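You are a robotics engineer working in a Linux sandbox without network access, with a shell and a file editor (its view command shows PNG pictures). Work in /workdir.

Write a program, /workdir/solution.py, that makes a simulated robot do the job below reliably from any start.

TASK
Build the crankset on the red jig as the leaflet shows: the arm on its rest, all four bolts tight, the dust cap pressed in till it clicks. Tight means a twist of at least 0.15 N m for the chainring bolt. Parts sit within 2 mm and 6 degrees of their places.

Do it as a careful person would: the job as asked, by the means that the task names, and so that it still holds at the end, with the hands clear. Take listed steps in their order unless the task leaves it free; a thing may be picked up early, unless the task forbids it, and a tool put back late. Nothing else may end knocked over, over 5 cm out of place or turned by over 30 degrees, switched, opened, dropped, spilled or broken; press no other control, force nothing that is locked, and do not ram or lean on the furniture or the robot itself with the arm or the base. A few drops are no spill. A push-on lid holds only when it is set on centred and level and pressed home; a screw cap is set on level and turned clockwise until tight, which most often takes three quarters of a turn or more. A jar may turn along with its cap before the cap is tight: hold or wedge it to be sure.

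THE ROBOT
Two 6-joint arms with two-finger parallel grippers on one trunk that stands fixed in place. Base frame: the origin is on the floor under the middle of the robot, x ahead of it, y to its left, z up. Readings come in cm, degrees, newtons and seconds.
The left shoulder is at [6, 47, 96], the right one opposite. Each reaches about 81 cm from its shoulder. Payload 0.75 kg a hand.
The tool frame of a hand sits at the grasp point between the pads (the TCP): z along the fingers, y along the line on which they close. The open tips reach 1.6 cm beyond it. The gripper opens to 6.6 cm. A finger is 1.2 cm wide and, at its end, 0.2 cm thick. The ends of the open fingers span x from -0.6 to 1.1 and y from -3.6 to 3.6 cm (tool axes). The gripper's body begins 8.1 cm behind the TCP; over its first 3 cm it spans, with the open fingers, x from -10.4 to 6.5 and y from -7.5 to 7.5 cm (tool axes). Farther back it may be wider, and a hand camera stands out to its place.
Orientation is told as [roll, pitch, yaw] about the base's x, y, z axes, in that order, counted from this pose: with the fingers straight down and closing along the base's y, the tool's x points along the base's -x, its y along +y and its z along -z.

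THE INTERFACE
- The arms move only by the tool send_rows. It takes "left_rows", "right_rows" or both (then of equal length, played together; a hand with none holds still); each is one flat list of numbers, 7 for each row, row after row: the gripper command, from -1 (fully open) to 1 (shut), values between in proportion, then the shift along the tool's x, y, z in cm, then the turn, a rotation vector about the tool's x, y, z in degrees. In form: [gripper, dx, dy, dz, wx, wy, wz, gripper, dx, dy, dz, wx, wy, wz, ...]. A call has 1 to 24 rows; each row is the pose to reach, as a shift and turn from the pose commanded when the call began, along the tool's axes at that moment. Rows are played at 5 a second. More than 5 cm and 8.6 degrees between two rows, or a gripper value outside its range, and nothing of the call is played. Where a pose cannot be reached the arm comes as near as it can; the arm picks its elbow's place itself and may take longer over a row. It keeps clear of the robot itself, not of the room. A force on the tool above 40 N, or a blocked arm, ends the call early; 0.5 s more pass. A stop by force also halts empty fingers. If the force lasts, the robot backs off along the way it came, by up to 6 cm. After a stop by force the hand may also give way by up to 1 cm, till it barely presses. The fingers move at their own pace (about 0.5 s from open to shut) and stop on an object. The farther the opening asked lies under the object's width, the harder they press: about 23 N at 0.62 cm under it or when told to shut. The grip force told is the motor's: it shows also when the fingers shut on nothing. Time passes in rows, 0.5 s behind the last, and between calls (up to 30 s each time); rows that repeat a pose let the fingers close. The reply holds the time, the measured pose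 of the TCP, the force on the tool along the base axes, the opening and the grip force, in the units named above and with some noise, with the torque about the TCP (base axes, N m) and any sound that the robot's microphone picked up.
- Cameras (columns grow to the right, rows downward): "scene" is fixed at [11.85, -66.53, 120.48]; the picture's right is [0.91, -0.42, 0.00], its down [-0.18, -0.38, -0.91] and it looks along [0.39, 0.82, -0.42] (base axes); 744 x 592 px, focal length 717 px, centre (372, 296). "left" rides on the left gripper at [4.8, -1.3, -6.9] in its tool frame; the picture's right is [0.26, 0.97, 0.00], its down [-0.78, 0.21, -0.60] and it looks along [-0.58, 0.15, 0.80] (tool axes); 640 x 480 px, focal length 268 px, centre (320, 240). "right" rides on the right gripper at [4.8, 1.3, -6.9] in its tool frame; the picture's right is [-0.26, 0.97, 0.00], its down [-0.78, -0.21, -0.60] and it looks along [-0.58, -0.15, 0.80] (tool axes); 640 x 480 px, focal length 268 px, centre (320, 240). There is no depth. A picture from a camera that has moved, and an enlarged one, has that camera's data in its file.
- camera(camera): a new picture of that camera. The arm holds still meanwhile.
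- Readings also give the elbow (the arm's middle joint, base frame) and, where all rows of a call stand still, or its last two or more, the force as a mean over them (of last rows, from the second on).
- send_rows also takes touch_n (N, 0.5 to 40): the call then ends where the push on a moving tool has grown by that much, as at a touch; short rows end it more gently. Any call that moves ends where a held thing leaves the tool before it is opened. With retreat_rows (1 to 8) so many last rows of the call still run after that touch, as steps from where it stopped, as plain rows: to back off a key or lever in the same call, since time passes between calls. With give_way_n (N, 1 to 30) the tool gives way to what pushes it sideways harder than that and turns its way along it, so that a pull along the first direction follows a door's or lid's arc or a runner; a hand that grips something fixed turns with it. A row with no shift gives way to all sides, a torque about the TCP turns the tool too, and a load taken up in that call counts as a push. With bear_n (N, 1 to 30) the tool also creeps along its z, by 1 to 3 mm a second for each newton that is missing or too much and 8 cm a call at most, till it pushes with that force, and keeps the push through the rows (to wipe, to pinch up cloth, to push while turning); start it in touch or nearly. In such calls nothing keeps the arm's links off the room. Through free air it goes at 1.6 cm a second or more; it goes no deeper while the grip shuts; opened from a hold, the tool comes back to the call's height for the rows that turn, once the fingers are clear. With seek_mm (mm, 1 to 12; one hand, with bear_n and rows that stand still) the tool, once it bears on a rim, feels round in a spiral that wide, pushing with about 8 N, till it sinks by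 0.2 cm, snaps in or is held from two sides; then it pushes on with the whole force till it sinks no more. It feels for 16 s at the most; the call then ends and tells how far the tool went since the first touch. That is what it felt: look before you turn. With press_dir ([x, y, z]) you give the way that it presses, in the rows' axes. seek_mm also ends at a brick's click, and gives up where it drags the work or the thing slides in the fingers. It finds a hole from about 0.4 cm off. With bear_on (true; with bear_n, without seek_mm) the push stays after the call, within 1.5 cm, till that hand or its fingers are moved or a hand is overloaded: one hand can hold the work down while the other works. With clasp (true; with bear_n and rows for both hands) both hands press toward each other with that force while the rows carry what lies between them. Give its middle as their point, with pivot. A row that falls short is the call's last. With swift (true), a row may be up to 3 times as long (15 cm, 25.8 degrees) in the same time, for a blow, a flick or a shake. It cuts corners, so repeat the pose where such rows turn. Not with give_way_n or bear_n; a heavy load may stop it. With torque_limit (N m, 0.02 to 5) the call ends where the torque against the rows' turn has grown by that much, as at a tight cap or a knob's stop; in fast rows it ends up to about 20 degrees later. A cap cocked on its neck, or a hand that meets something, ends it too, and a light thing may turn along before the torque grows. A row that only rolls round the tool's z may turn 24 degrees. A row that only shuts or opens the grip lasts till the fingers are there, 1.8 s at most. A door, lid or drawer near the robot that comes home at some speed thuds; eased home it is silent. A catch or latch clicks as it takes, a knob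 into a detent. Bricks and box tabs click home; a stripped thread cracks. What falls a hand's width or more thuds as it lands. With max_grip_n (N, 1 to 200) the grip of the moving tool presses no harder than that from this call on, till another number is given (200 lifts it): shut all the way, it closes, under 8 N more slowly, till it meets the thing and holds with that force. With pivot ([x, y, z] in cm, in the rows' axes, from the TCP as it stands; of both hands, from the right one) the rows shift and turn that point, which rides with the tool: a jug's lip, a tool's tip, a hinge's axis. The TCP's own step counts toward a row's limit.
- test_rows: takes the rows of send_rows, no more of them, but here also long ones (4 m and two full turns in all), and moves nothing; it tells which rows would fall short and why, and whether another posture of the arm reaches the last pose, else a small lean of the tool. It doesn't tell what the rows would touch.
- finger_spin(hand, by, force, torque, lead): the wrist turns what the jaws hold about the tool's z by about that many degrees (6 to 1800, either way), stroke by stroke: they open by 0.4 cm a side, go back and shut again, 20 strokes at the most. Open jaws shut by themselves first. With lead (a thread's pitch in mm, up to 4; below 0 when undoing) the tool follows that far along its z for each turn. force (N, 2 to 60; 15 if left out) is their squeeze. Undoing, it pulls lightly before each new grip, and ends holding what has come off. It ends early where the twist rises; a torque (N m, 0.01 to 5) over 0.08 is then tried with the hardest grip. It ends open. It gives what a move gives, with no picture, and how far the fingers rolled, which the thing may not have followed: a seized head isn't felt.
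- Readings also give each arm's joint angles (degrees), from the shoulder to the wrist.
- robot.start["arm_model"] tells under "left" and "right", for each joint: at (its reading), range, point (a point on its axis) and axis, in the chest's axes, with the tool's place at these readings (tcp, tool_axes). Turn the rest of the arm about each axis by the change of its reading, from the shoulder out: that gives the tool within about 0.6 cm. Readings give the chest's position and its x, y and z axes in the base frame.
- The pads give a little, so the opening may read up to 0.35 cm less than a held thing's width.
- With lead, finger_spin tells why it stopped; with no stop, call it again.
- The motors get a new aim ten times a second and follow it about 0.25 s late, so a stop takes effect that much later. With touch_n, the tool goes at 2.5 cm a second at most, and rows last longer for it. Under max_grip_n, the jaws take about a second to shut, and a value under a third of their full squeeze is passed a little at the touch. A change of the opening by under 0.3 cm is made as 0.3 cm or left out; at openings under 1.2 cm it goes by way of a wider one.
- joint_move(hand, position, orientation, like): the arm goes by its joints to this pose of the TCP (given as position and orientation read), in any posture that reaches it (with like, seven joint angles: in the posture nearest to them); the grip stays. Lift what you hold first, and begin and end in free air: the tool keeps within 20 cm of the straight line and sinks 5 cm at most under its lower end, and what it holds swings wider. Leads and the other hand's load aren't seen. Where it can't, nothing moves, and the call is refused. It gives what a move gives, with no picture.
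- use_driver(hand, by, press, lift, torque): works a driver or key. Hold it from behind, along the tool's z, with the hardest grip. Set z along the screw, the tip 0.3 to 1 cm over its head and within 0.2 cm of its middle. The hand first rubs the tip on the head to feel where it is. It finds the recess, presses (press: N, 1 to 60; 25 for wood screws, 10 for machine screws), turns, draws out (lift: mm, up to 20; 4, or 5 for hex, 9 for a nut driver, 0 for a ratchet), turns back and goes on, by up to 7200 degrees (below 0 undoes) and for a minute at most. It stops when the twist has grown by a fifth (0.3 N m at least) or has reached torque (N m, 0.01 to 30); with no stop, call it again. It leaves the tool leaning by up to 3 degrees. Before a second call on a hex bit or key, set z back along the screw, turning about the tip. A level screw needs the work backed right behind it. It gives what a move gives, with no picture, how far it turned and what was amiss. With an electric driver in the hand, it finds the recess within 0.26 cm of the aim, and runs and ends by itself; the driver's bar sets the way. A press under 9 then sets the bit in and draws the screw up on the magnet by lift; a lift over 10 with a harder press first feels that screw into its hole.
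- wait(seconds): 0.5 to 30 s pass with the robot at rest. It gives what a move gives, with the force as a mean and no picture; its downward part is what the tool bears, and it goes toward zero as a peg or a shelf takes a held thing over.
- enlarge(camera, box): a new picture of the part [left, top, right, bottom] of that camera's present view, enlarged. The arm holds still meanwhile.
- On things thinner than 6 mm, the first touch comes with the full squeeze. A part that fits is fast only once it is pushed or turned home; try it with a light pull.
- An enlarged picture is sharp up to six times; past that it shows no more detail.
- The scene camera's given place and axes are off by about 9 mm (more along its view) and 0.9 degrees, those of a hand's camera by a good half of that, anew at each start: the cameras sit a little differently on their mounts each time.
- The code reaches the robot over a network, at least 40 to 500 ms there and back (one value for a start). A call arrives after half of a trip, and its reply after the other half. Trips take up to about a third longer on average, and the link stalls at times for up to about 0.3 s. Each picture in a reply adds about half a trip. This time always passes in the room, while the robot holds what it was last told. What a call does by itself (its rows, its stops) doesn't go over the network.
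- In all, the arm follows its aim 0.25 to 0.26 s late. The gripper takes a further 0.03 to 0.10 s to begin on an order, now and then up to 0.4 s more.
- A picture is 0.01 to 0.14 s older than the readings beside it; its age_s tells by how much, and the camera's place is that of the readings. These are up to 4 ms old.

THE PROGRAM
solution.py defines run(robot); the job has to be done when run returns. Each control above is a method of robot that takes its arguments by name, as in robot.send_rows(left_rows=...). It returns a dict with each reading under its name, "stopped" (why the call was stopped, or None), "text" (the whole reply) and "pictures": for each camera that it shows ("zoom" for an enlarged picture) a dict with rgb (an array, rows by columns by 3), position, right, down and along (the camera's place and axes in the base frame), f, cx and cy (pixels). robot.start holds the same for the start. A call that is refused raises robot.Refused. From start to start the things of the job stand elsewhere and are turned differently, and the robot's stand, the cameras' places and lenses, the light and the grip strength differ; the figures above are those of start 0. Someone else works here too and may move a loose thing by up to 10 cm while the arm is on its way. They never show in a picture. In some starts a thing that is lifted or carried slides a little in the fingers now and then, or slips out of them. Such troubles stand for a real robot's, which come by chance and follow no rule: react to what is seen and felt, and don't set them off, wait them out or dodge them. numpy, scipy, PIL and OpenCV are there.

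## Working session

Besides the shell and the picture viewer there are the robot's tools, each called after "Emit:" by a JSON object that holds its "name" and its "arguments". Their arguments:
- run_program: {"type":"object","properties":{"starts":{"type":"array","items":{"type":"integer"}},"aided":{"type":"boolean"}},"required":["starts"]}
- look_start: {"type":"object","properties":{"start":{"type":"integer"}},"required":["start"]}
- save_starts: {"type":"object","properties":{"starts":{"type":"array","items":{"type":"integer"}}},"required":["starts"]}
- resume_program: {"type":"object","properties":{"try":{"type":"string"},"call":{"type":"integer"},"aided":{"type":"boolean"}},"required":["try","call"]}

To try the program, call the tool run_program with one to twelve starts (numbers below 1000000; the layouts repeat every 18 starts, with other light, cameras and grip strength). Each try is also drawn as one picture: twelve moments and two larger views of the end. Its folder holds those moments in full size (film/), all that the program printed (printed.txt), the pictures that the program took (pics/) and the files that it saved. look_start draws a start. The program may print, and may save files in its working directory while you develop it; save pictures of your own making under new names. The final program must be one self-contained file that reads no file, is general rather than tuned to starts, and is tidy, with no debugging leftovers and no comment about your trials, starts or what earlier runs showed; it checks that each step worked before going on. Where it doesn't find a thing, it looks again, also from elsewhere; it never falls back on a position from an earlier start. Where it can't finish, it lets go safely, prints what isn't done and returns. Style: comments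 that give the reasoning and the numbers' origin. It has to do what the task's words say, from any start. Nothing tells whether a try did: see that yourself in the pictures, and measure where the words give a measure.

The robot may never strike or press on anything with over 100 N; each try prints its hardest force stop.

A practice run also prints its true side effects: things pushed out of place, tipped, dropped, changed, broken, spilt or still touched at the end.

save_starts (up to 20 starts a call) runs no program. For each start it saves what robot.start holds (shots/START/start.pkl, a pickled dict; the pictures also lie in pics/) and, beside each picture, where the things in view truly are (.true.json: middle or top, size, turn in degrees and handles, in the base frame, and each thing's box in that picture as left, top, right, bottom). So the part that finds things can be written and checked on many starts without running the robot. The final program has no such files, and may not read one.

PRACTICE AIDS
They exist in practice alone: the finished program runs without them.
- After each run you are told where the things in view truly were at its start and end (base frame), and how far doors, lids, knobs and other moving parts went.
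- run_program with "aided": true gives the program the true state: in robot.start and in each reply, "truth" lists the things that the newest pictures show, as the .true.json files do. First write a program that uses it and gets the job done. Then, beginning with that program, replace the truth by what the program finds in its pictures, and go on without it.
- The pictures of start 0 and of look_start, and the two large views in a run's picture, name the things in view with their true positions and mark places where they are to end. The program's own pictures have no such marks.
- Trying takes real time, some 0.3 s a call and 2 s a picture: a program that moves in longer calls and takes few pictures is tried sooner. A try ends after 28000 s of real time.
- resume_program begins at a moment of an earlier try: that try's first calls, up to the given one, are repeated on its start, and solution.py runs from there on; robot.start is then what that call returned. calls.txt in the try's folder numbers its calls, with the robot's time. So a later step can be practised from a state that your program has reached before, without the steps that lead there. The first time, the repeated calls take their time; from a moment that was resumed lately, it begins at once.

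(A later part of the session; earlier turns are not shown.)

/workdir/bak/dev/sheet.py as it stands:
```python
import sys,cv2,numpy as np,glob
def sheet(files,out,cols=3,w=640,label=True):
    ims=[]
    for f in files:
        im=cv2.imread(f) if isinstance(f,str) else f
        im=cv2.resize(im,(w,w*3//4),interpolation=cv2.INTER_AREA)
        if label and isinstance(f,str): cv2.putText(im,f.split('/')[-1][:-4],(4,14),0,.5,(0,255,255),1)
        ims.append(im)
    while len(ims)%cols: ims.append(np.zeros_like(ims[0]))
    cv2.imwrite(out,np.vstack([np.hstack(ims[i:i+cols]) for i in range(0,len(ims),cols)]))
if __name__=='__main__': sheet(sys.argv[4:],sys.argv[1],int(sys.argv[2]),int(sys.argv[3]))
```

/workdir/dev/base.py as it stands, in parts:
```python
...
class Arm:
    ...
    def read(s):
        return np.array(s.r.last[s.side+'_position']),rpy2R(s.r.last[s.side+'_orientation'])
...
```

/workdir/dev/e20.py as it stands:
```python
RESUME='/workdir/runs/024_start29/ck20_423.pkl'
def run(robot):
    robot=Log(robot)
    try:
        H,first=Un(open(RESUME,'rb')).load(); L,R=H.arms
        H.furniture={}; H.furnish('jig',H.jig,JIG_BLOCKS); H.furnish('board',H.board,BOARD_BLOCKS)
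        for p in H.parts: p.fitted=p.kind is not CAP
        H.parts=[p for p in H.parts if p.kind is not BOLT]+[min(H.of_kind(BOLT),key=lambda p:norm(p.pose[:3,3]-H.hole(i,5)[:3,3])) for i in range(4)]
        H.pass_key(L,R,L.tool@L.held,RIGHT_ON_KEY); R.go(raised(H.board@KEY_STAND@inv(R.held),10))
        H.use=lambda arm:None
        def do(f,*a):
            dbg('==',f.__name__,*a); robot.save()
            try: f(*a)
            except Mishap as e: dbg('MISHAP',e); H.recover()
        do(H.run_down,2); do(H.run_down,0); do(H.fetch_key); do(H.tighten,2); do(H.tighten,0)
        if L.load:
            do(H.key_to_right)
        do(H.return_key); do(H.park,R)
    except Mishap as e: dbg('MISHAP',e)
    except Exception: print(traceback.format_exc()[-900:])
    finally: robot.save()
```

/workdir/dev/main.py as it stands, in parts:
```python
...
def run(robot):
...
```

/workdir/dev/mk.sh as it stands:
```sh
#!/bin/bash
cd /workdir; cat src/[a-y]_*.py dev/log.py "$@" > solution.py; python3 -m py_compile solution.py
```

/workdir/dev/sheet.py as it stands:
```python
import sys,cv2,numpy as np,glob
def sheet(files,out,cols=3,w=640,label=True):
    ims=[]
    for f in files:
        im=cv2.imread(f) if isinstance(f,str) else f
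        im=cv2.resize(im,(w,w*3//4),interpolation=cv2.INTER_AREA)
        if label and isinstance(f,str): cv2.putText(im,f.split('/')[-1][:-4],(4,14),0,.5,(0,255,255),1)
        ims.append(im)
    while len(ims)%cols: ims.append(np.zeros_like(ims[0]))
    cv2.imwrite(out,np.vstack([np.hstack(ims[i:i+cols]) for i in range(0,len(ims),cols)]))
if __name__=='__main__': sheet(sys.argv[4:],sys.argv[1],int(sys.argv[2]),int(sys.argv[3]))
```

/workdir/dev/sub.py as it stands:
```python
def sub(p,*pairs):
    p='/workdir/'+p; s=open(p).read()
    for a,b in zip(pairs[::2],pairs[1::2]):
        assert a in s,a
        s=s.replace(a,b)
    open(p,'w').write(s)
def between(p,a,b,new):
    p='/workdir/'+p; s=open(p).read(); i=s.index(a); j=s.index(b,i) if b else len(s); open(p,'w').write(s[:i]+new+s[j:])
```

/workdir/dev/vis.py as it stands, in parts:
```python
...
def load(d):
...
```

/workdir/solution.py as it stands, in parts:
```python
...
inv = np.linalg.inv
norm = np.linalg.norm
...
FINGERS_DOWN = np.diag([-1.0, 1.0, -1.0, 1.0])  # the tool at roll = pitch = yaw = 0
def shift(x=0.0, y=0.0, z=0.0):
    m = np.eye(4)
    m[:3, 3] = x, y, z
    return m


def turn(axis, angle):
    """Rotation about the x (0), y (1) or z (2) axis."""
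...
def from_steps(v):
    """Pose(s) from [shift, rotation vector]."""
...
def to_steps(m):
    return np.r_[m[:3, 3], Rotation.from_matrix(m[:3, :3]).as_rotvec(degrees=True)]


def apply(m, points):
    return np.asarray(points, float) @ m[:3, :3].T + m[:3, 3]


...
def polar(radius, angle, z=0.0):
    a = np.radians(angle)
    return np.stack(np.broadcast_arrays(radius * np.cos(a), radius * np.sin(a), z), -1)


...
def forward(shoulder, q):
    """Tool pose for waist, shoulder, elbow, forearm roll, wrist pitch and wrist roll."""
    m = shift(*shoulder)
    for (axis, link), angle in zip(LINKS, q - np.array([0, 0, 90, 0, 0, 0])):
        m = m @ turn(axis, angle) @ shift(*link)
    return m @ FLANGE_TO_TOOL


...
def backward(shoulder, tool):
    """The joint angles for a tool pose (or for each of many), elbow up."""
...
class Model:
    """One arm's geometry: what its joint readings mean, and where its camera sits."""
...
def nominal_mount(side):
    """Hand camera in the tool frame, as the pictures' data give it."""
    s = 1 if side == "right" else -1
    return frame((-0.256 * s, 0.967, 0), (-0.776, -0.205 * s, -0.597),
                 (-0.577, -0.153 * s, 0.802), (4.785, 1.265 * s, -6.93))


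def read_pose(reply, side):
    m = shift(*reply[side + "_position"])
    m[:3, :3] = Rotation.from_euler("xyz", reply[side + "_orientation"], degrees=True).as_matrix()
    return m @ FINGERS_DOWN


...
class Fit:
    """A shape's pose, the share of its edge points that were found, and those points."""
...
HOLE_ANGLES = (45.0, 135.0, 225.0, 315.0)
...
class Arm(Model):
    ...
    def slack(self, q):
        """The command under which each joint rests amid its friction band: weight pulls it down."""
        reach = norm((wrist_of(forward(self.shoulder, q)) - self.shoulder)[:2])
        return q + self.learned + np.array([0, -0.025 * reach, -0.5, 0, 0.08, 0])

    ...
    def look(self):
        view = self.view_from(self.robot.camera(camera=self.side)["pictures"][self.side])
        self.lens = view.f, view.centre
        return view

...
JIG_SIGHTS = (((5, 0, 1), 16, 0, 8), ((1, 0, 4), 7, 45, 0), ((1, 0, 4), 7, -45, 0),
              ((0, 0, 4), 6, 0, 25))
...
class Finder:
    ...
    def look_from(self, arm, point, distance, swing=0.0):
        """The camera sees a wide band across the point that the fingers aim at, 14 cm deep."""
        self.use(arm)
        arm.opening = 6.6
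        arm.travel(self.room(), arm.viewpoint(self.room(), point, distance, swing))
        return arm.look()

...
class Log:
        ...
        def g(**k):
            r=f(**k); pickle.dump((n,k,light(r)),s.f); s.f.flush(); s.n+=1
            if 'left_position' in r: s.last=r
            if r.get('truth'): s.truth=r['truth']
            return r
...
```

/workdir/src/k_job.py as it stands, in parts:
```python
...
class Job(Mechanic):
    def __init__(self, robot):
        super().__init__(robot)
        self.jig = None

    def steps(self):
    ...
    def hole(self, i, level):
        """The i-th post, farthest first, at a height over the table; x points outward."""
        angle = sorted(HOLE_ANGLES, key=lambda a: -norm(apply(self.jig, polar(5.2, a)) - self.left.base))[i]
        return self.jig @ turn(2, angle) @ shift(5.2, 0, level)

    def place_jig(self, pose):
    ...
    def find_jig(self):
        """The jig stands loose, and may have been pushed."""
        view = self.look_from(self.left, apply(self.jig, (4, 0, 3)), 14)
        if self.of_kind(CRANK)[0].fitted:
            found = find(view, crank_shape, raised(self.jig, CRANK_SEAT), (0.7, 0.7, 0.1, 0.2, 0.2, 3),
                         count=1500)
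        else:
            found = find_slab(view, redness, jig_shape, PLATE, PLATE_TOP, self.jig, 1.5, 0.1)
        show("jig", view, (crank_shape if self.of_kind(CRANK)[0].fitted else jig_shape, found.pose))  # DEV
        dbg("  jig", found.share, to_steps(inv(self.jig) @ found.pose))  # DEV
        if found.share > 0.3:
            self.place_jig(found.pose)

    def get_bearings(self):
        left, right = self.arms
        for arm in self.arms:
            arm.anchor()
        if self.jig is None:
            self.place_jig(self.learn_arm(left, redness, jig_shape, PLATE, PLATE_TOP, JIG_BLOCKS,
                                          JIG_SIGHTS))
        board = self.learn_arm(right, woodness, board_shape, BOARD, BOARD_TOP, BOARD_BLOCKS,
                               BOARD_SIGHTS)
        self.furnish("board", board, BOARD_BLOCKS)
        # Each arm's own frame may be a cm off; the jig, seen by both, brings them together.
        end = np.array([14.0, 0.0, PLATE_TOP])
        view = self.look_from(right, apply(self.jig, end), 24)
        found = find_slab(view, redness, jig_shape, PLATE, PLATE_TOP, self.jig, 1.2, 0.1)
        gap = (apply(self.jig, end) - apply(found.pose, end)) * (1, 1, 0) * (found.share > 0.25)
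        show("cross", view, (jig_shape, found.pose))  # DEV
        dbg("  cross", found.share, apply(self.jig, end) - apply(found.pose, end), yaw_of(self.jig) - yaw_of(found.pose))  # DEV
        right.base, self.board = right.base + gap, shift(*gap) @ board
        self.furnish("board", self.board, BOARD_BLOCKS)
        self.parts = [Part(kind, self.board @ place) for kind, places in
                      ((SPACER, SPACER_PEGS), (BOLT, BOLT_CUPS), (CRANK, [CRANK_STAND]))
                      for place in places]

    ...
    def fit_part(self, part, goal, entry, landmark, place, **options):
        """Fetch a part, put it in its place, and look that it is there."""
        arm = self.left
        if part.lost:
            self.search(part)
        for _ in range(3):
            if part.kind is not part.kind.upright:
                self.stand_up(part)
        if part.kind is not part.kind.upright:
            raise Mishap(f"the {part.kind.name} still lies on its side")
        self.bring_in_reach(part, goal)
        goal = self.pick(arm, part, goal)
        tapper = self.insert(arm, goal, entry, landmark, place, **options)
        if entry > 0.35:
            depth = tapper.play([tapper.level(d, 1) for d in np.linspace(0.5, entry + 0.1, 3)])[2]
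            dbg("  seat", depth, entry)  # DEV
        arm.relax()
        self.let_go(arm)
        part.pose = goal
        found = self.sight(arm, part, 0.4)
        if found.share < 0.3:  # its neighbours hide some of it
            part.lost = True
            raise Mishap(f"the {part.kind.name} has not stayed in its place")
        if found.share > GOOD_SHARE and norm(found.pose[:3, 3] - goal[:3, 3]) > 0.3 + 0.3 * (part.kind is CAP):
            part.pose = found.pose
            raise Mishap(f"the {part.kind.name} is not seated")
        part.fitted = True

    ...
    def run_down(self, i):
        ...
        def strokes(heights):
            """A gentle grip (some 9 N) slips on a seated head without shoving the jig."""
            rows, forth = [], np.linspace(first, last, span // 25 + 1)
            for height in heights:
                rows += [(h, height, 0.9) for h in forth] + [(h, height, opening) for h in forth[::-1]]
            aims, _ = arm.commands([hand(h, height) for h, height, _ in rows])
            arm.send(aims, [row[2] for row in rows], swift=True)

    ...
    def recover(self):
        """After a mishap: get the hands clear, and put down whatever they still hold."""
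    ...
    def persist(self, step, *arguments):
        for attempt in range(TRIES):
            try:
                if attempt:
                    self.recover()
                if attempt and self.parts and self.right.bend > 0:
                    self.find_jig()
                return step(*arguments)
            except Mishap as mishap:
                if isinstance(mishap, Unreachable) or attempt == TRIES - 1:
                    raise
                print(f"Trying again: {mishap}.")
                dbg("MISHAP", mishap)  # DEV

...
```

```bash
cd /workdir; cat > /tmp/ed.py <<'E'
exec(open('dev/sub.py').read())
sub('src/k_job.py','''            for height in heights:
                rows += [(h, height, 0.9) for h in forth] + [(h, height, opening) for h in forth[::-1]]
''','''            for height, lower in zip(heights, [*heights[1:], 0]):
                rows += ([(h, height, 0.9) for h in forth] + [(last, height, opening)]
                         + [(h, lower, opening) for h in forth[-2::-1]])
''','''        angle = sorted(HOLE_ANGLES, key=lambda a: -norm(apply(self.jig, polar(5.2, a)) - self.left.base))[i]
        return self.jig @ turn(2, angle) @ shift(5.2, 0, level)
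''','''        return self.jig @ turn(2, self.hole_angles[i]) @ shift(5.2, 0, level)
''','''        self.jig = None
''','''        self.jig = self.hole_angles = None
''','''                                          JIG_SIGHTS))
''','''                                          JIG_SIGHTS))
        self.hole_angles = sorted(HOLE_ANGLES, key=lambda a: -norm(apply(self.jig, polar(5.2, a)) - left.base))
''','''        view = self.look_from(self.left, apply(self.jig, (4, 0, 3)), 14)
''','''        arm = self.left
        view = arm.look() if arm.load else self.look_from(arm, apply(self.jig, (4, 0, 3)), 14)
''','''                if attempt:
                    self.recover()
                if attempt and self.parts and self.right.bend > 0:
                    self.find_jig()
''','''                if attempt:
                    at_jig = self.parts and norm((self.left.tool - self.jig)[:2, 3]) < 11
                    self.recover()
                    if at_jig:
                        self.find_jig()
''')
sub('dev/e20.py',"H.furniture={};","H.hole_angles=sorted(HOLE_ANGLES,key=lambda a:-norm(apply(H.jig,polar(5.2,a))-L.base)); H.furniture={};")
E
python3 /tmp/ed.py; dev/mk.sh dev/main.py dev/e20.py
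cat > dev/fake.py <<'E'
"""a kinematic stand-in for the robot: catches code errors offline. python3 dev/fake.py (runs solution.py's run on logged pictures)"""
import pickle,sys,os,numpy as np
os.makedirs('/tmp/fk',exist_ok=True); os.chdir('/tmp/fk')
exec(open('/workdir/solution.py').read())
def loadlog(d):
    f=open(d+'/log.pk','rb'); out=[]
    while True:
        try: out.append(pickle.load(f))
        except Exception: return out
LG=loadlog('/workdir/runs/026_start29')
def dec(r):
    r=dict(r); r['pictures']={c:{**p,'rgb':cv2.imdecode(p['rgb'],1)} for c,p in r['pictures'].items()}; return r
class F:
    Refused=KeyError
    def __init__(s):
        s.start=dec(LG[0][2]); s.r=dict(s.start); s.r['pictures']={}; s.P={k:read_pose(s.start,k) for k in('left','right')}; s.pic=dec(next(x[2] for x in LG if 'zoom' in x[2]['pictures']))['pictures']['zoom']; s.cmd=dict(s.P)
    def out(s,k,**x):
        m=Model(k); q=backward(m.shoulder,s.cmd[k]); a=Arm.__new__(Arm); a.shoulder=m.shoulder; a.learned=np.zeros(6); P=forward(m.shoulder,2*q-a.slack(q)); s.P[k]=P
        s.r={**s.r,k+'_position':P[:3,3].tolist(),k+'_orientation':Rotation.from_matrix((P@FINGERS_DOWN)[:3,:3]).as_euler('xyz',degrees=True).tolist(),'stopped':None,'time':s.r['time']+1,**x}; return s.r
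    def send_rows(s,**k):
        side='left' if 'left_rows' in k else 'right'; R=np.reshape(k[side+'_rows'],(-1,7)); assert len(R)<=24; last=np.eye(4); m=3 if k.get('swift') else 1
        for r in R:
            p=from_steps(r[1:]); d=to_steps(inv(last)@p); last=p
            assert norm(d[:3])<=5*m and (norm(d[3:])<=8.6*m or (norm(d[:5])<1e-5 and abs(d[5])<=24)),d
        s.cmd[side]=s.cmd[side]@last; w=3.3*(1-R[-1,0]); s.r['time']+=.2*len(R)
        return s.out(side,**{side+'_width':max(w,WIDTH())})
    def joint_move(s,hand,position,orientation,like):
        m=shift(*position); m[:3,:3]=Rotation.from_euler('xyz',orientation,degrees=True).as_matrix(); s.cmd[hand]=m@FINGERS_DOWN; return s.out(hand)
    def picture(s,k):
        c=s.P[k]@nominal_mount(k); return {**s.pic,'position':c[:3,3],'right':c[:3,0],'down':c[:3,1],'along':c[:3,2]}
    def camera(s,camera): return {**s.r,'pictures':{camera:{**s.picture(camera),'f':268.,'cx':320,'cy':240}}}
    def enlarge(s,camera,box):
        k=640/(box[2]-box[0]); return {**s.r,'pictures':{'zoom':{**s.picture(camera),'f':268.*k,'cx':(320-box[0])*k,'cy':(240-box[1])*k}}}
rng=np.random.default_rng(0)
WIDTH=lambda:1.4+.1*rng.random()
_find=find
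def find(view,shape,guess,*a,**k):
    f=_find(view,shape,guess,*a,**k); f.share=.9; f.pose=guess; return f
fit=(lambda g:lambda v,s,p,*a,**k:Fit(p,.9,99,g(v,s,p,*a,**k).sights))(fit)
run(F()); print(open('dbg.txt').read()[-int(sys.argv[1]):])
E
time python3 dev/fake.py 100000 | cut -c1-150 | grep -v "tap\|twist" | head -70
```

```text
[2 776 0m]   passed [-2.89  0.34 -0.77 -0.17 -2.77  0.72] 1.427
[5 784 0m] == run_down 2
[5 784 0m]   strokes 20 50
[7 787 0m]   head 0.9 [ 0.   0.   0.1  0.   0.  -0. ]
[12 796 0m]   widths [1.47 1.45 1.49 1.48] [(-55.0, 0, 79.4)]
[19 811 0m]   widths [1.47 1.42 1.49 1.45] [(-55.0, 0, 79.4)]
[23 816 0m]   head 0.9 [ 0.   0.   0.1  0.   0.  -0. ]
[23 816 0m] == run_down 0
[23 816 0m]   strokes 5 50
[25 818 0m]   head 0.9 [ 0.   0.   0.1  0.   0.  -0. ]
[30 827 0m]   widths [1.46 1.46 1.44 1.5 ] [(-35.0, 0, 79.4)]
[34 832 0m]   head 0.9 [ 0.   0.   0.1  0.   0.  -0. ]
[34 832 0m] == fetch_key
[37 841 0m]   key 0.9 [ 0.  0.  0. -0. -0.  0.]
[39 842 0m]   key 0.9 [ 0.  0.  0. -0. -0.  0.]
[41 846 0m]   passed [ 0.03  0.07 -0.16 -0.31  0.14 -0.  ] 1.453
[44 852 0m] == tighten 2
[46 856 0m]   load 0.9 [-0.  0.  0. -0. -0.  0.]
[47 856 0m]   head 0.9 -0.069 [0. 0. 0.] phase 42.237
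[47 856 0m]   tip 0.9 [-0.  0.  0. -0. -0.  0.]
[49 857 0m]   head 0.9 -0.004 [0. 0. 0.] phase 21.237
[49 857 0m]   tip 0.9 [ 0.  0. -0.  0.  0. -0.]
[51 860 0m]   head 0.9 0.023 [0. 0. 0.] phase 27.237
[51 860 0m]   tip 0.9 [-0.  0.  0.  0.  0.  0.]
[54 865 0m]   felt 0.051 tilt 1.491
[71 881 0m]   head 0.9 -0.003 [0. 0. 0.] phase 57.237
[71 881 0m]   tip 0.9 [ 0.  0.  0. -0.  0. -0.]
[73 884 0m]   head 0.9 -0.027 [0. 0. 0.] phase 6.237
[73 884 0m]   tip 0.9 [ 0.  0. -0. -0. -0. -0.]
[75 887 0m]   head 0.9 -0.029 [0. 0. 0.] phase 9.237
[75 887 0m]   tip 0.9 [ 0. -0.  0.  0.  0.  0.]
[78 892 0m]   felt 0.033 tilt 0.828
[95 908 0m]   head 0.9 0.017 [0. 0. 0.] phase 18.237
[95 908 0m]   tip 0.9 [ 0.  0.  0. -0.  0. -0.]
[97 910 0m]   head 0.9 -0.054 [0. 0. 0.] phase 9.237
[97 910 0m]   tip 0.9 [ 0.  0.  0.  0.  0. -0.]
[99 912 0m]   head 0.9 -0.024 [0. 0. 0.] phase 9.237
[99 912 0m]   tip 0.9 [ 0. -0.  0. -0. -0. -0.]
[102 917 0m]   felt 0.033 tilt 0.787
[119 933 0m]   head 0.9 0.044 [0. 0. 0.] phase 51.237
[119 933 0m]   tip 0.9 [ 0.  0.  0. -0.  0. -0.]
[121 936 0m]   head 0.9 -0.045 [0. 0. 0.] phase 54.237
[121 936 0m]   tip 0.9 [ 0.  0.  0. -0.  0. -0.]
[124 942 0m]   felt 0.15 tilt 0.803
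[141 958 0m]   head 0.9 -0.004 [0. 0. 0.] phase 36.237
[141 958 0m]   tip 0.9 [ 0.  0.  0. -0. -0. -0.]
[143 960 0m]   head 0.9 -0.009 [0. 0. 0.] phase 30.237
[143 960 0m]   tip 0.9 [ 0. -0.  0.  0.  0.  0.]
[145 962 0m]   head 0.9 -0.042 [0. 0. 0.] phase 36.237
[145 962 0m]   tip 0.9 [ 0. -0.  0. -0.  0. -0.]
[151 973 0m]   felt 1.051 tilt 1.788
[166 995 0m]    out [(-55.0, 0, 79.4)]
[166 995 0m] MISHAP a bolt has taken only 0.07 N m
[169 999 0m] == tighten 0
[171 1002 0m]   load 0.9 [ 0.  0.  0.  0.  0. -0.]
[172 1002 0m]   head 0.9 -0.015 [0. 0. 0.] phase 9.237
[172 1002 0m]   tip 0.9 [ 0.  0.  0.  0.  0. -0.]
[174 1004 0m]   head 0.9 -0.052 [0. 0. 0.] phase 30.237
[174 1004 0m]   tip 0.9 [ 0. -0.  0.  0.  0. -0.]
[176 1006 0m]   head 0.9 -0.033 [0. 0. 0.] phase 39.237
[176 1006 0m]   tip 0.9 [ 0.  0. -0.  0. -0.  0.]
[182 1018 0m]   felt 1.542 tilt 1.402
[197 1040 0m]    out [(-35.0, 0, 79.4)]
[197 1040 0m] MISHAP a bolt has taken only 0.07 N m
[199 1042 0m] == key_to_right
[201 1045 0m]   load 0.9 [ 0. -0.  0.  0. -0.  0.]
[204 1051 0m]   passed [ 0.17 -0.19 -0.15  0.05  0.38 -0.22] 1.437
[207 1054 0m]   key 0.9 [ 0.  0.  0.  0. -0.  0.]
[207 1054 0m] == return_key
[213 1071 0m] == park <__main__.Arm object at 0x7f706eb26ad0>
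real	0m5.468s
user	0m5.196s
sys	0m0.357s
```

Emit:
{"name": "resume_program", "arguments": {"try": "024_start29", "call": 423, "aided": true}}

```text
start 29: the program ran to its end; ended at 1306 s after 215 calls; force stops 0; side effects: none; picture: runs/027_start29/film.png
truly, at the start (base frame, cm): small chainring middle [44.3, 38.4, 77.0], turned -102.0 degrees; large chainring middle [48.1, 56.4, 77.0], turned -102.0 degrees; crank middle [47.1, -17.8, 77.8], turned -90.0 degrees; sleeve nut middle [28.3, -31.6, 74.8], turned -172.0 degrees; chainring spacer middle [38.9, -19.5, 76.9], turned -90.0 degrees; sleeve nut middle [30.0, -22.4, 74.8], turned -34.0 degrees; chainring spacer middle [38.9, -23.5, 76.9], turned -90.0 degrees; sleeve nut middle [55.6, -17.7, 74.8], turned -116.0 degrees; chainring spacer middle [38.9, -27.5, 76.9], turned -90.0 degrees; sleeve nut middle [43.0, -39.0, 74.8], turned 99.0 degrees; chainring spacer middle [38.9, -31.5, 76.9], turned -90.0 degrees; dust cap middle [30.1, -0.8, 74.6], turned 109.0 degrees; chainring bolt middle [34.7, -7.5, 76.9], turned -90.0 degrees; chainring bolt middle [34.7, -11.5, 76.9], turned -90.0 degrees; chainring bolt middle [38.9, -7.5, 76.9], turned -90.0 degrees; chainring bolt middle [38.9, -11.5, 76.9], turned -90.0 degrees
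truly, at the end (base frame, cm): small chainring middle [48.0, 16.3, 78.5], turned -90.0 degrees; large chainring middle [48.0, 16.4, 79.1], turned -90.0 degrees; crank middle [48.0, 9.6, 80.6], turned -90.0 degrees; dust cap middle [30.1, -0.8, 74.6], turned 109.0 degrees; chainring bolt middle [51.7, 12.7, 79.6], turned -34.0 degrees; chainring bolt middle [44.4, 12.7, 79.7], turned -145.0 degrees; chainring bolt middle [51.7, 20.0, 80.3], turned -76.0 degrees; chainring bolt middle [44.4, 20.0, 80.3], turned -54.0 degrees; chainring board middle [46.4, 48.1, 75.4], turned -102.0 degrees; blue plug middle [55.5, -47.1, 74.6], turned 1.0 degrees; blue plug middle [59.5, -47.1, 74.6], turned 1.0 degrees; blue lead middle [57.6, -37.6, 74.3]; crank board middle [42.5, -21.5, 77.1], turned -90.0 degrees; t-handle hex key middle [58.4, -34.3, 80.3], turned -81.0 degrees; green plug middle [63.3, -47.1, 74.6], turned 0.0 degrees; green plug middle [67.3, -47.1, 74.6], turned 0.0 degrees
```

```bash
cd /workdir; cat runs/027*/dbg.txt | cut -c1-190 | sed 's/   */ /g' | head -150
```

```text
[2 776 0m] passed [-0.15 0.36 -0.12 -0.29 -0.23 -0.19] 1.7
[5 784 0m] == run_down 2
[5 784 0m] strokes 20 50
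[7 787 0m] head 0.918 [ 0.04 -0.04 0.82 0.03 0.06 0. ]
[21 860 12m] widths [1.17 1.17 1.17 1.16] [(-118.0, 2, 79.1), (-92.0, 2, 78.0)]
[28 877 15m] widths [1.21 1.21 1.19 1.19] [(72.0, 1, 79.0), (-91.0, 1, 78.0)]
[35 893 18m] widths [1.21 1.21 1.21 1.19] [(-48.0, 1, 79.0), (-92.0, 1, 78.0)]
[42 910 22m] widths [1.21 1.21 1.21 1.21] [(155.0, 0, 79.0), (-92.0, 0, 78.0)]
[49 927 25m] widths [1.19 1.19 1.19 1.17] [(9.0, 2, 78.9), (-91.0, 2, 78.0)]
[56 944 29m] widths [1.96 1.16 1.16 1.16] [(-123.0, 1, 78.9), (-92.0, 1, 78.0)]
[63 960 33m] widths [1.21 1.21 1.21 1.21] [(137.0, 2, 78.8), (-91.0, 2, 78.0)]
[71 978 37m] widths [1.17 1.17 1.17 1.17] [(-20.0, 0, 78.8), (-91.0, 0, 78.0)]
[74 989 40m] MISHAP a bolt does not come to its seat
[77 994 40m] == run_down 0
[77 994 40m] strokes 5 50
[79 996 40m] head 0.888 [-0. -0.07 0.85 0.03 -0.05 -0. ]
[93 1068 51m] widths [1.17 1.17 1.17 1.17] [(135.0, 2, 79.1), (-32.0, 2, 78.0)]
[100 1084 53m] widths [1.21 1.21 1.21 1.21] [(-17.0, 1, 79.0), (-32.0, 1, 78.0)]
[107 1099 55m] widths [1.22 1.22 1.22 1.22] [(-150.0, 2, 79.0), (-32.0, 1, 78.0)]
[114 1116 58m] widths [1.17 1.17 1.17 1.17] [(52.0, 1, 78.9), (-32.0, 1, 78.0)]
[121 1132 61m] widths [1.17 1.17 1.17 1.17] [(-104.0, 1, 78.9), (-32.0, 1, 78.0)]
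[128 1149 64m] widths [1.17 1.17 1.17 1.17] [(75.0, 0, 78.8), (-32.0, 0, 78.0)]
[135 1165 66m] widths [1.21 1.21 1.21 1.21] [(-91.0, 1, 78.7), (-31.0, 1, 78.0)]
[142 1181 69m] widths [1.16 1.16 1.16 1.16] [(118.0, 0, 78.7), (-33.0, 0, 78.0)]
[145 1192 70m] MISHAP a bolt does not come to its seat
[148 1196 70m] == fetch_key
[151 1205 70m] key 0.815 [-0.12 0.31 -0.63 -0.4 1.85 1.15]
[153 1207 71m] key 0.854 [ 0.07 -0.02 0.07 -0.01 0.04 0.22]
[155 1211 71m] passed [-0.23 0.09 -0.29 -0.29 -0.29 -0.16] 1.68
[158 1216 71m] == tighten 2
[160 1220 71m] load 0.681 [ 0.17 -0. 0.04 -0.1 -0.86 -0.32]
[161 1220 71m] MISHAP a bolt's head is not to be seen
[163 1223 71m] == tighten 0
[165 1226 71m] load 0.637 [ 0.04 0. 0.08 -0.54 -0.23 -0.53]
[165 1226 71m] load 0.626 [ 0.04 0. 0.1 -0.6 -0.27 -0.49]
[166 1226 71m] head 0.525 0.567 [-0.25 0.06 -0.17] phase 32.499
[166 1226 71m] tip 0.957 [-0. -0. -0. 0.13 0.12 0. ]
[168 1228 71m] head 0.581 0.47 [ 0.09 0. -0.13] phase 32.181
[168 1228 71m] tip 0.957 [-0. -0. -0. -0.02 -0. 0. ]
[170 1232 71m] tap [0.09 0.42 2.86] 0.129
[171 1233 71m] tap [ 0.11 -0.07 2.59] -0.106
[172 1235 71m] tap [-1.97 0.14 -0.99] -0.06
[173 1237 72m] tap [-1.59 -0.34 -0.01] -0.046
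[173 1237 72m] felt 0.444 tilt 0.793
[175 1239 72m] tap [-1.49 -0.53 0.34] -0.052
[177 1241 72m] tap [-0.33 -0.23 1.28] -0.05
[179 1243 72m] tap [-0.55 -0.19 2.13] -0.15
[180 1245 73m] twist -0.049 w 1.68 yaw 148.539 lag 0.471 [ 0.02 -0.02 -0.16] [(1.0, 0, 78.6), (57.0, 2, 80.0)]
[181 1246 73m] twist -0.031 w 1.68 yaw 144.53 lag 0.178 [ 0. -0.01 -0.16] [(-2.0, 0, 78.7), (53.0, 2, 80.0)]
[182 1247 73m] twist -0.04 w 1.68 yaw 140.606 lag 0.234 [ 0.05 -0.04 -0.16] [(-6.0, 0, 78.6), (49.0, 3, 80.0)]
[183 1249 73m] twist 0.017 w 1.68 yaw 136.849 lag 0.939 [ 0.08 -0.02 -0.18] [(-10.0, 0, 78.6), (46.0, 3, 80.0)]
[184 1250 73m] twist -0.01 w 1.68 yaw 132.774 lag 0.575 [ 0.15 -0.08 -0.18] [(-14.0, 0, 78.7), (42.0, 3, 79.9)]
[185 1252 73m] twist -0.009 w 1.68 yaw 129.027 lag 1.109 [ 0.12 -0.07 -0.16] [(-18.0, 0, 78.7), (38.0, 3, 79.9)]
[186 1253 73m] twist 0.014 w 1.68 yaw 124.723 lag 0.776 [ 0.14 -0.09 -0.17] [(-22.0, 0, 78.7), (34.0, 3, 79.9)]
[187 1254 74m] twist 0.142 w 1.68 yaw 120.741 lag 0.465 [ 0.14 -0.08 -0.17] [(-26.0, 0, 78.6), (30.0, 3, 80.0)]
[188 1256 74m] twist 0.059 w 1.68 yaw 116.887 lag 0.917 [ 0.13 -0.08 -0.18] [(-30.0, 0, 78.6), (26.0, 3, 79.9)]
[189 1257 74m] twist 0.106 w 1.68 yaw 112.83 lag 0.918 [ 0.13 -0.09 -0.17] [(-34.0, 0, 78.6), (22.0, 3, 79.9)]
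[191 1259 74m] twist 0.036 w 1.68 yaw 116.264 lag -0.294 [ 0.03 -0.04 0.17] [(-34.0, 0, 78.6), (25.0, 3, 80.3)]
[192 1260 74m] twist 0.044 w 1.68 yaw 119.116 lag -0.386 [ 0.07 -0.07 0.08] [(-34.0, 0, 78.7), (28.0, 3, 80.2)]
[193 1262 74m] twist 0.038 w 1.68 yaw 121.953 lag -0.98 [ 0.05 -0.03 0.13] [(-34.0, 0, 78.7), (31.0, 3, 80.3)]
[194 1263 75m] twist 0.002 w 1.68 yaw 125.313 lag -0.432 [ 0.08 -0.04 0.08] [(-34.0, 0, 78.6), (34.0, 3, 80.2)]
[195 1265 75m] out [(-34.0, 0, 78.6), (34.0, 3, 82.2)]
[195 1265 75m] MISHAP a bolt has taken only 0.14 N m
[197 1267 75m] == key_to_right
[199 1270 75m] load 0.593 [ 0.07 -0.02 0.11 0.12 0.32 0.79]
[199 1270 75m] load 0.674 [ 0.03 0.04 0.43 -0.1 0.65 0.06]
[202 1276 75m] passed [-0.36 -0.01 -0.14 -0.07 -0.3 -0.09] 1.68
[205 1280 75m] key 0.851 [ 0.04 -0.04 -0.12 -0.09 -0.16 -0.46]
[205 1280 75m] == return_key
[208 1290 75m] key tap [-0.92 -0.11 -1.58 0.02]
[209 1292 75m] key tap [-1.03 -0.16 -1.7 -0.22]
[210 1295 75m] key tap [-0.07 0.02 0.1 0.25]
[213 1300 76m] == park <<run_path>.Arm object at 0x7fa16f3e5450>
```

```bash
cd /workdir; cat > /tmp/q.py <<'E'
exec(open('/workdir/dev/off.py').read())
def show_run(d,a,b,p):
    L=loadlog('/workdir/runs/'+d); last=None; t0=0
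    for i,(n,k,r) in enumerate(L):
        if not a<=i<=b: continue
        t=min([t for t in r.get('truth') or () if t['name']=='chainring bolt'],key=lambda t:norm(np.array(t['centre'])[:2]-(p if p is not None else np.array(r['left_position'][:2]))),default=None)
        if n=='send_rows' and 'left_rows' in k and t:
            R=np.reshape(k['left_rows'],(-1,7))
            print(i,len(R),'dt %.1f'%(r['time']-t0),'d',None if last is None else (last-t['yaw']+60)%360-60,t['tilt'],t['foot_top_z'][0],'w',r['left_width'],'q6',r['left_joint angles'][6],'z',r['left_position'][2],'rows',R[:7,6].round().astype(int),R[:7,0].round(1) if i==a+1 else '')
        if t: last=t['yaw']
        t0=r.get('time',t0)
show_run('027_start29',79,108,None)
print(); show_run('021_start13',425,436,None)
E
python3 /tmp/q.py; ls runs/019_start1; grep -c . runs/019_start1/dbg.txt
```

```text
calls.txt
dbg.txt
film
film.png
log.pk
notes.pkl
pics
printed.txt
solution.py
v0013_sight.jpg
v0021_load.jpg
v0021_mark.jpg
v0028_load.jpg
v0028_mark.jpg
v0036_sight.jpg
v0041_load.jpg
v0041_mark.jpg
74Traceback (most recent call last):
  File "/tmp/q.py", line 12, in <module>
    show_run('027_start29',79,108,None)
    ~~~~~~~~^^^^^^^^^^^^^^^^^^^^^^^^^^^
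  File "/tmp/q.py", line 6, in show_run
    t=min([t for t in r.get('truth') or () if t['name']=='chainring bolt'],key=lambda t:norm(np.array(t['centre'])[:2]-(p if p is not None else np.array(r['left_position'][:2]))),default=None)
  File "/tmp/q.py", line 6, in <lambda>
    t=min([t for t in r.get('truth') or () if t['name']=='chainring bolt'],key=lambda t:norm(np.array(t['centre'])[:2]-(p if p is not None else np.array(r['left_position'][:2]))),default=None)
                                                                                                                                                         ~^^^^^^^^^^^^^^^^^
KeyError: 'left_position'
```

```bash
cd /workdir; ls; wc -l src/*.py; ls dev; ls tries 2>/dev/null | tail -20
```

```text
__pycache__
bak
dev
pics
runs
shots
solution.py
src
start0
    92 src/a_geom.py
    87 src/b_kin.py
   289 src/c_vision.py
   298 src/d_shapes.py
   154 src/e_calib.py
    87 src/f_room.py
   322 src/g_arm.py
   203 src/h_survey.py
   234 src/i_handle.py
   211 src/j_key.py
   340 src/k_job.py
    13 src/z_run.py
  2330 total
base.py
cal4.pkl
cal4.py
e1.py
e10.py
e11.py
e12.py
e13.py
e14.py
e15.py
e16.py
e17.py
e18.py
e19.py
e2.py
e20.py
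e3.py
e4.py
e5.py
e6.py
e7.py
e8.py
e9.py
fake.py
fitfing.py
fitjig.py
jigposes.pkl
kin.py
kin2.py
log.py
main.py
map.py
mk.sh
mounts.pkl
off.py
plan18.py
sheet.py
sub.py
vis.py
```

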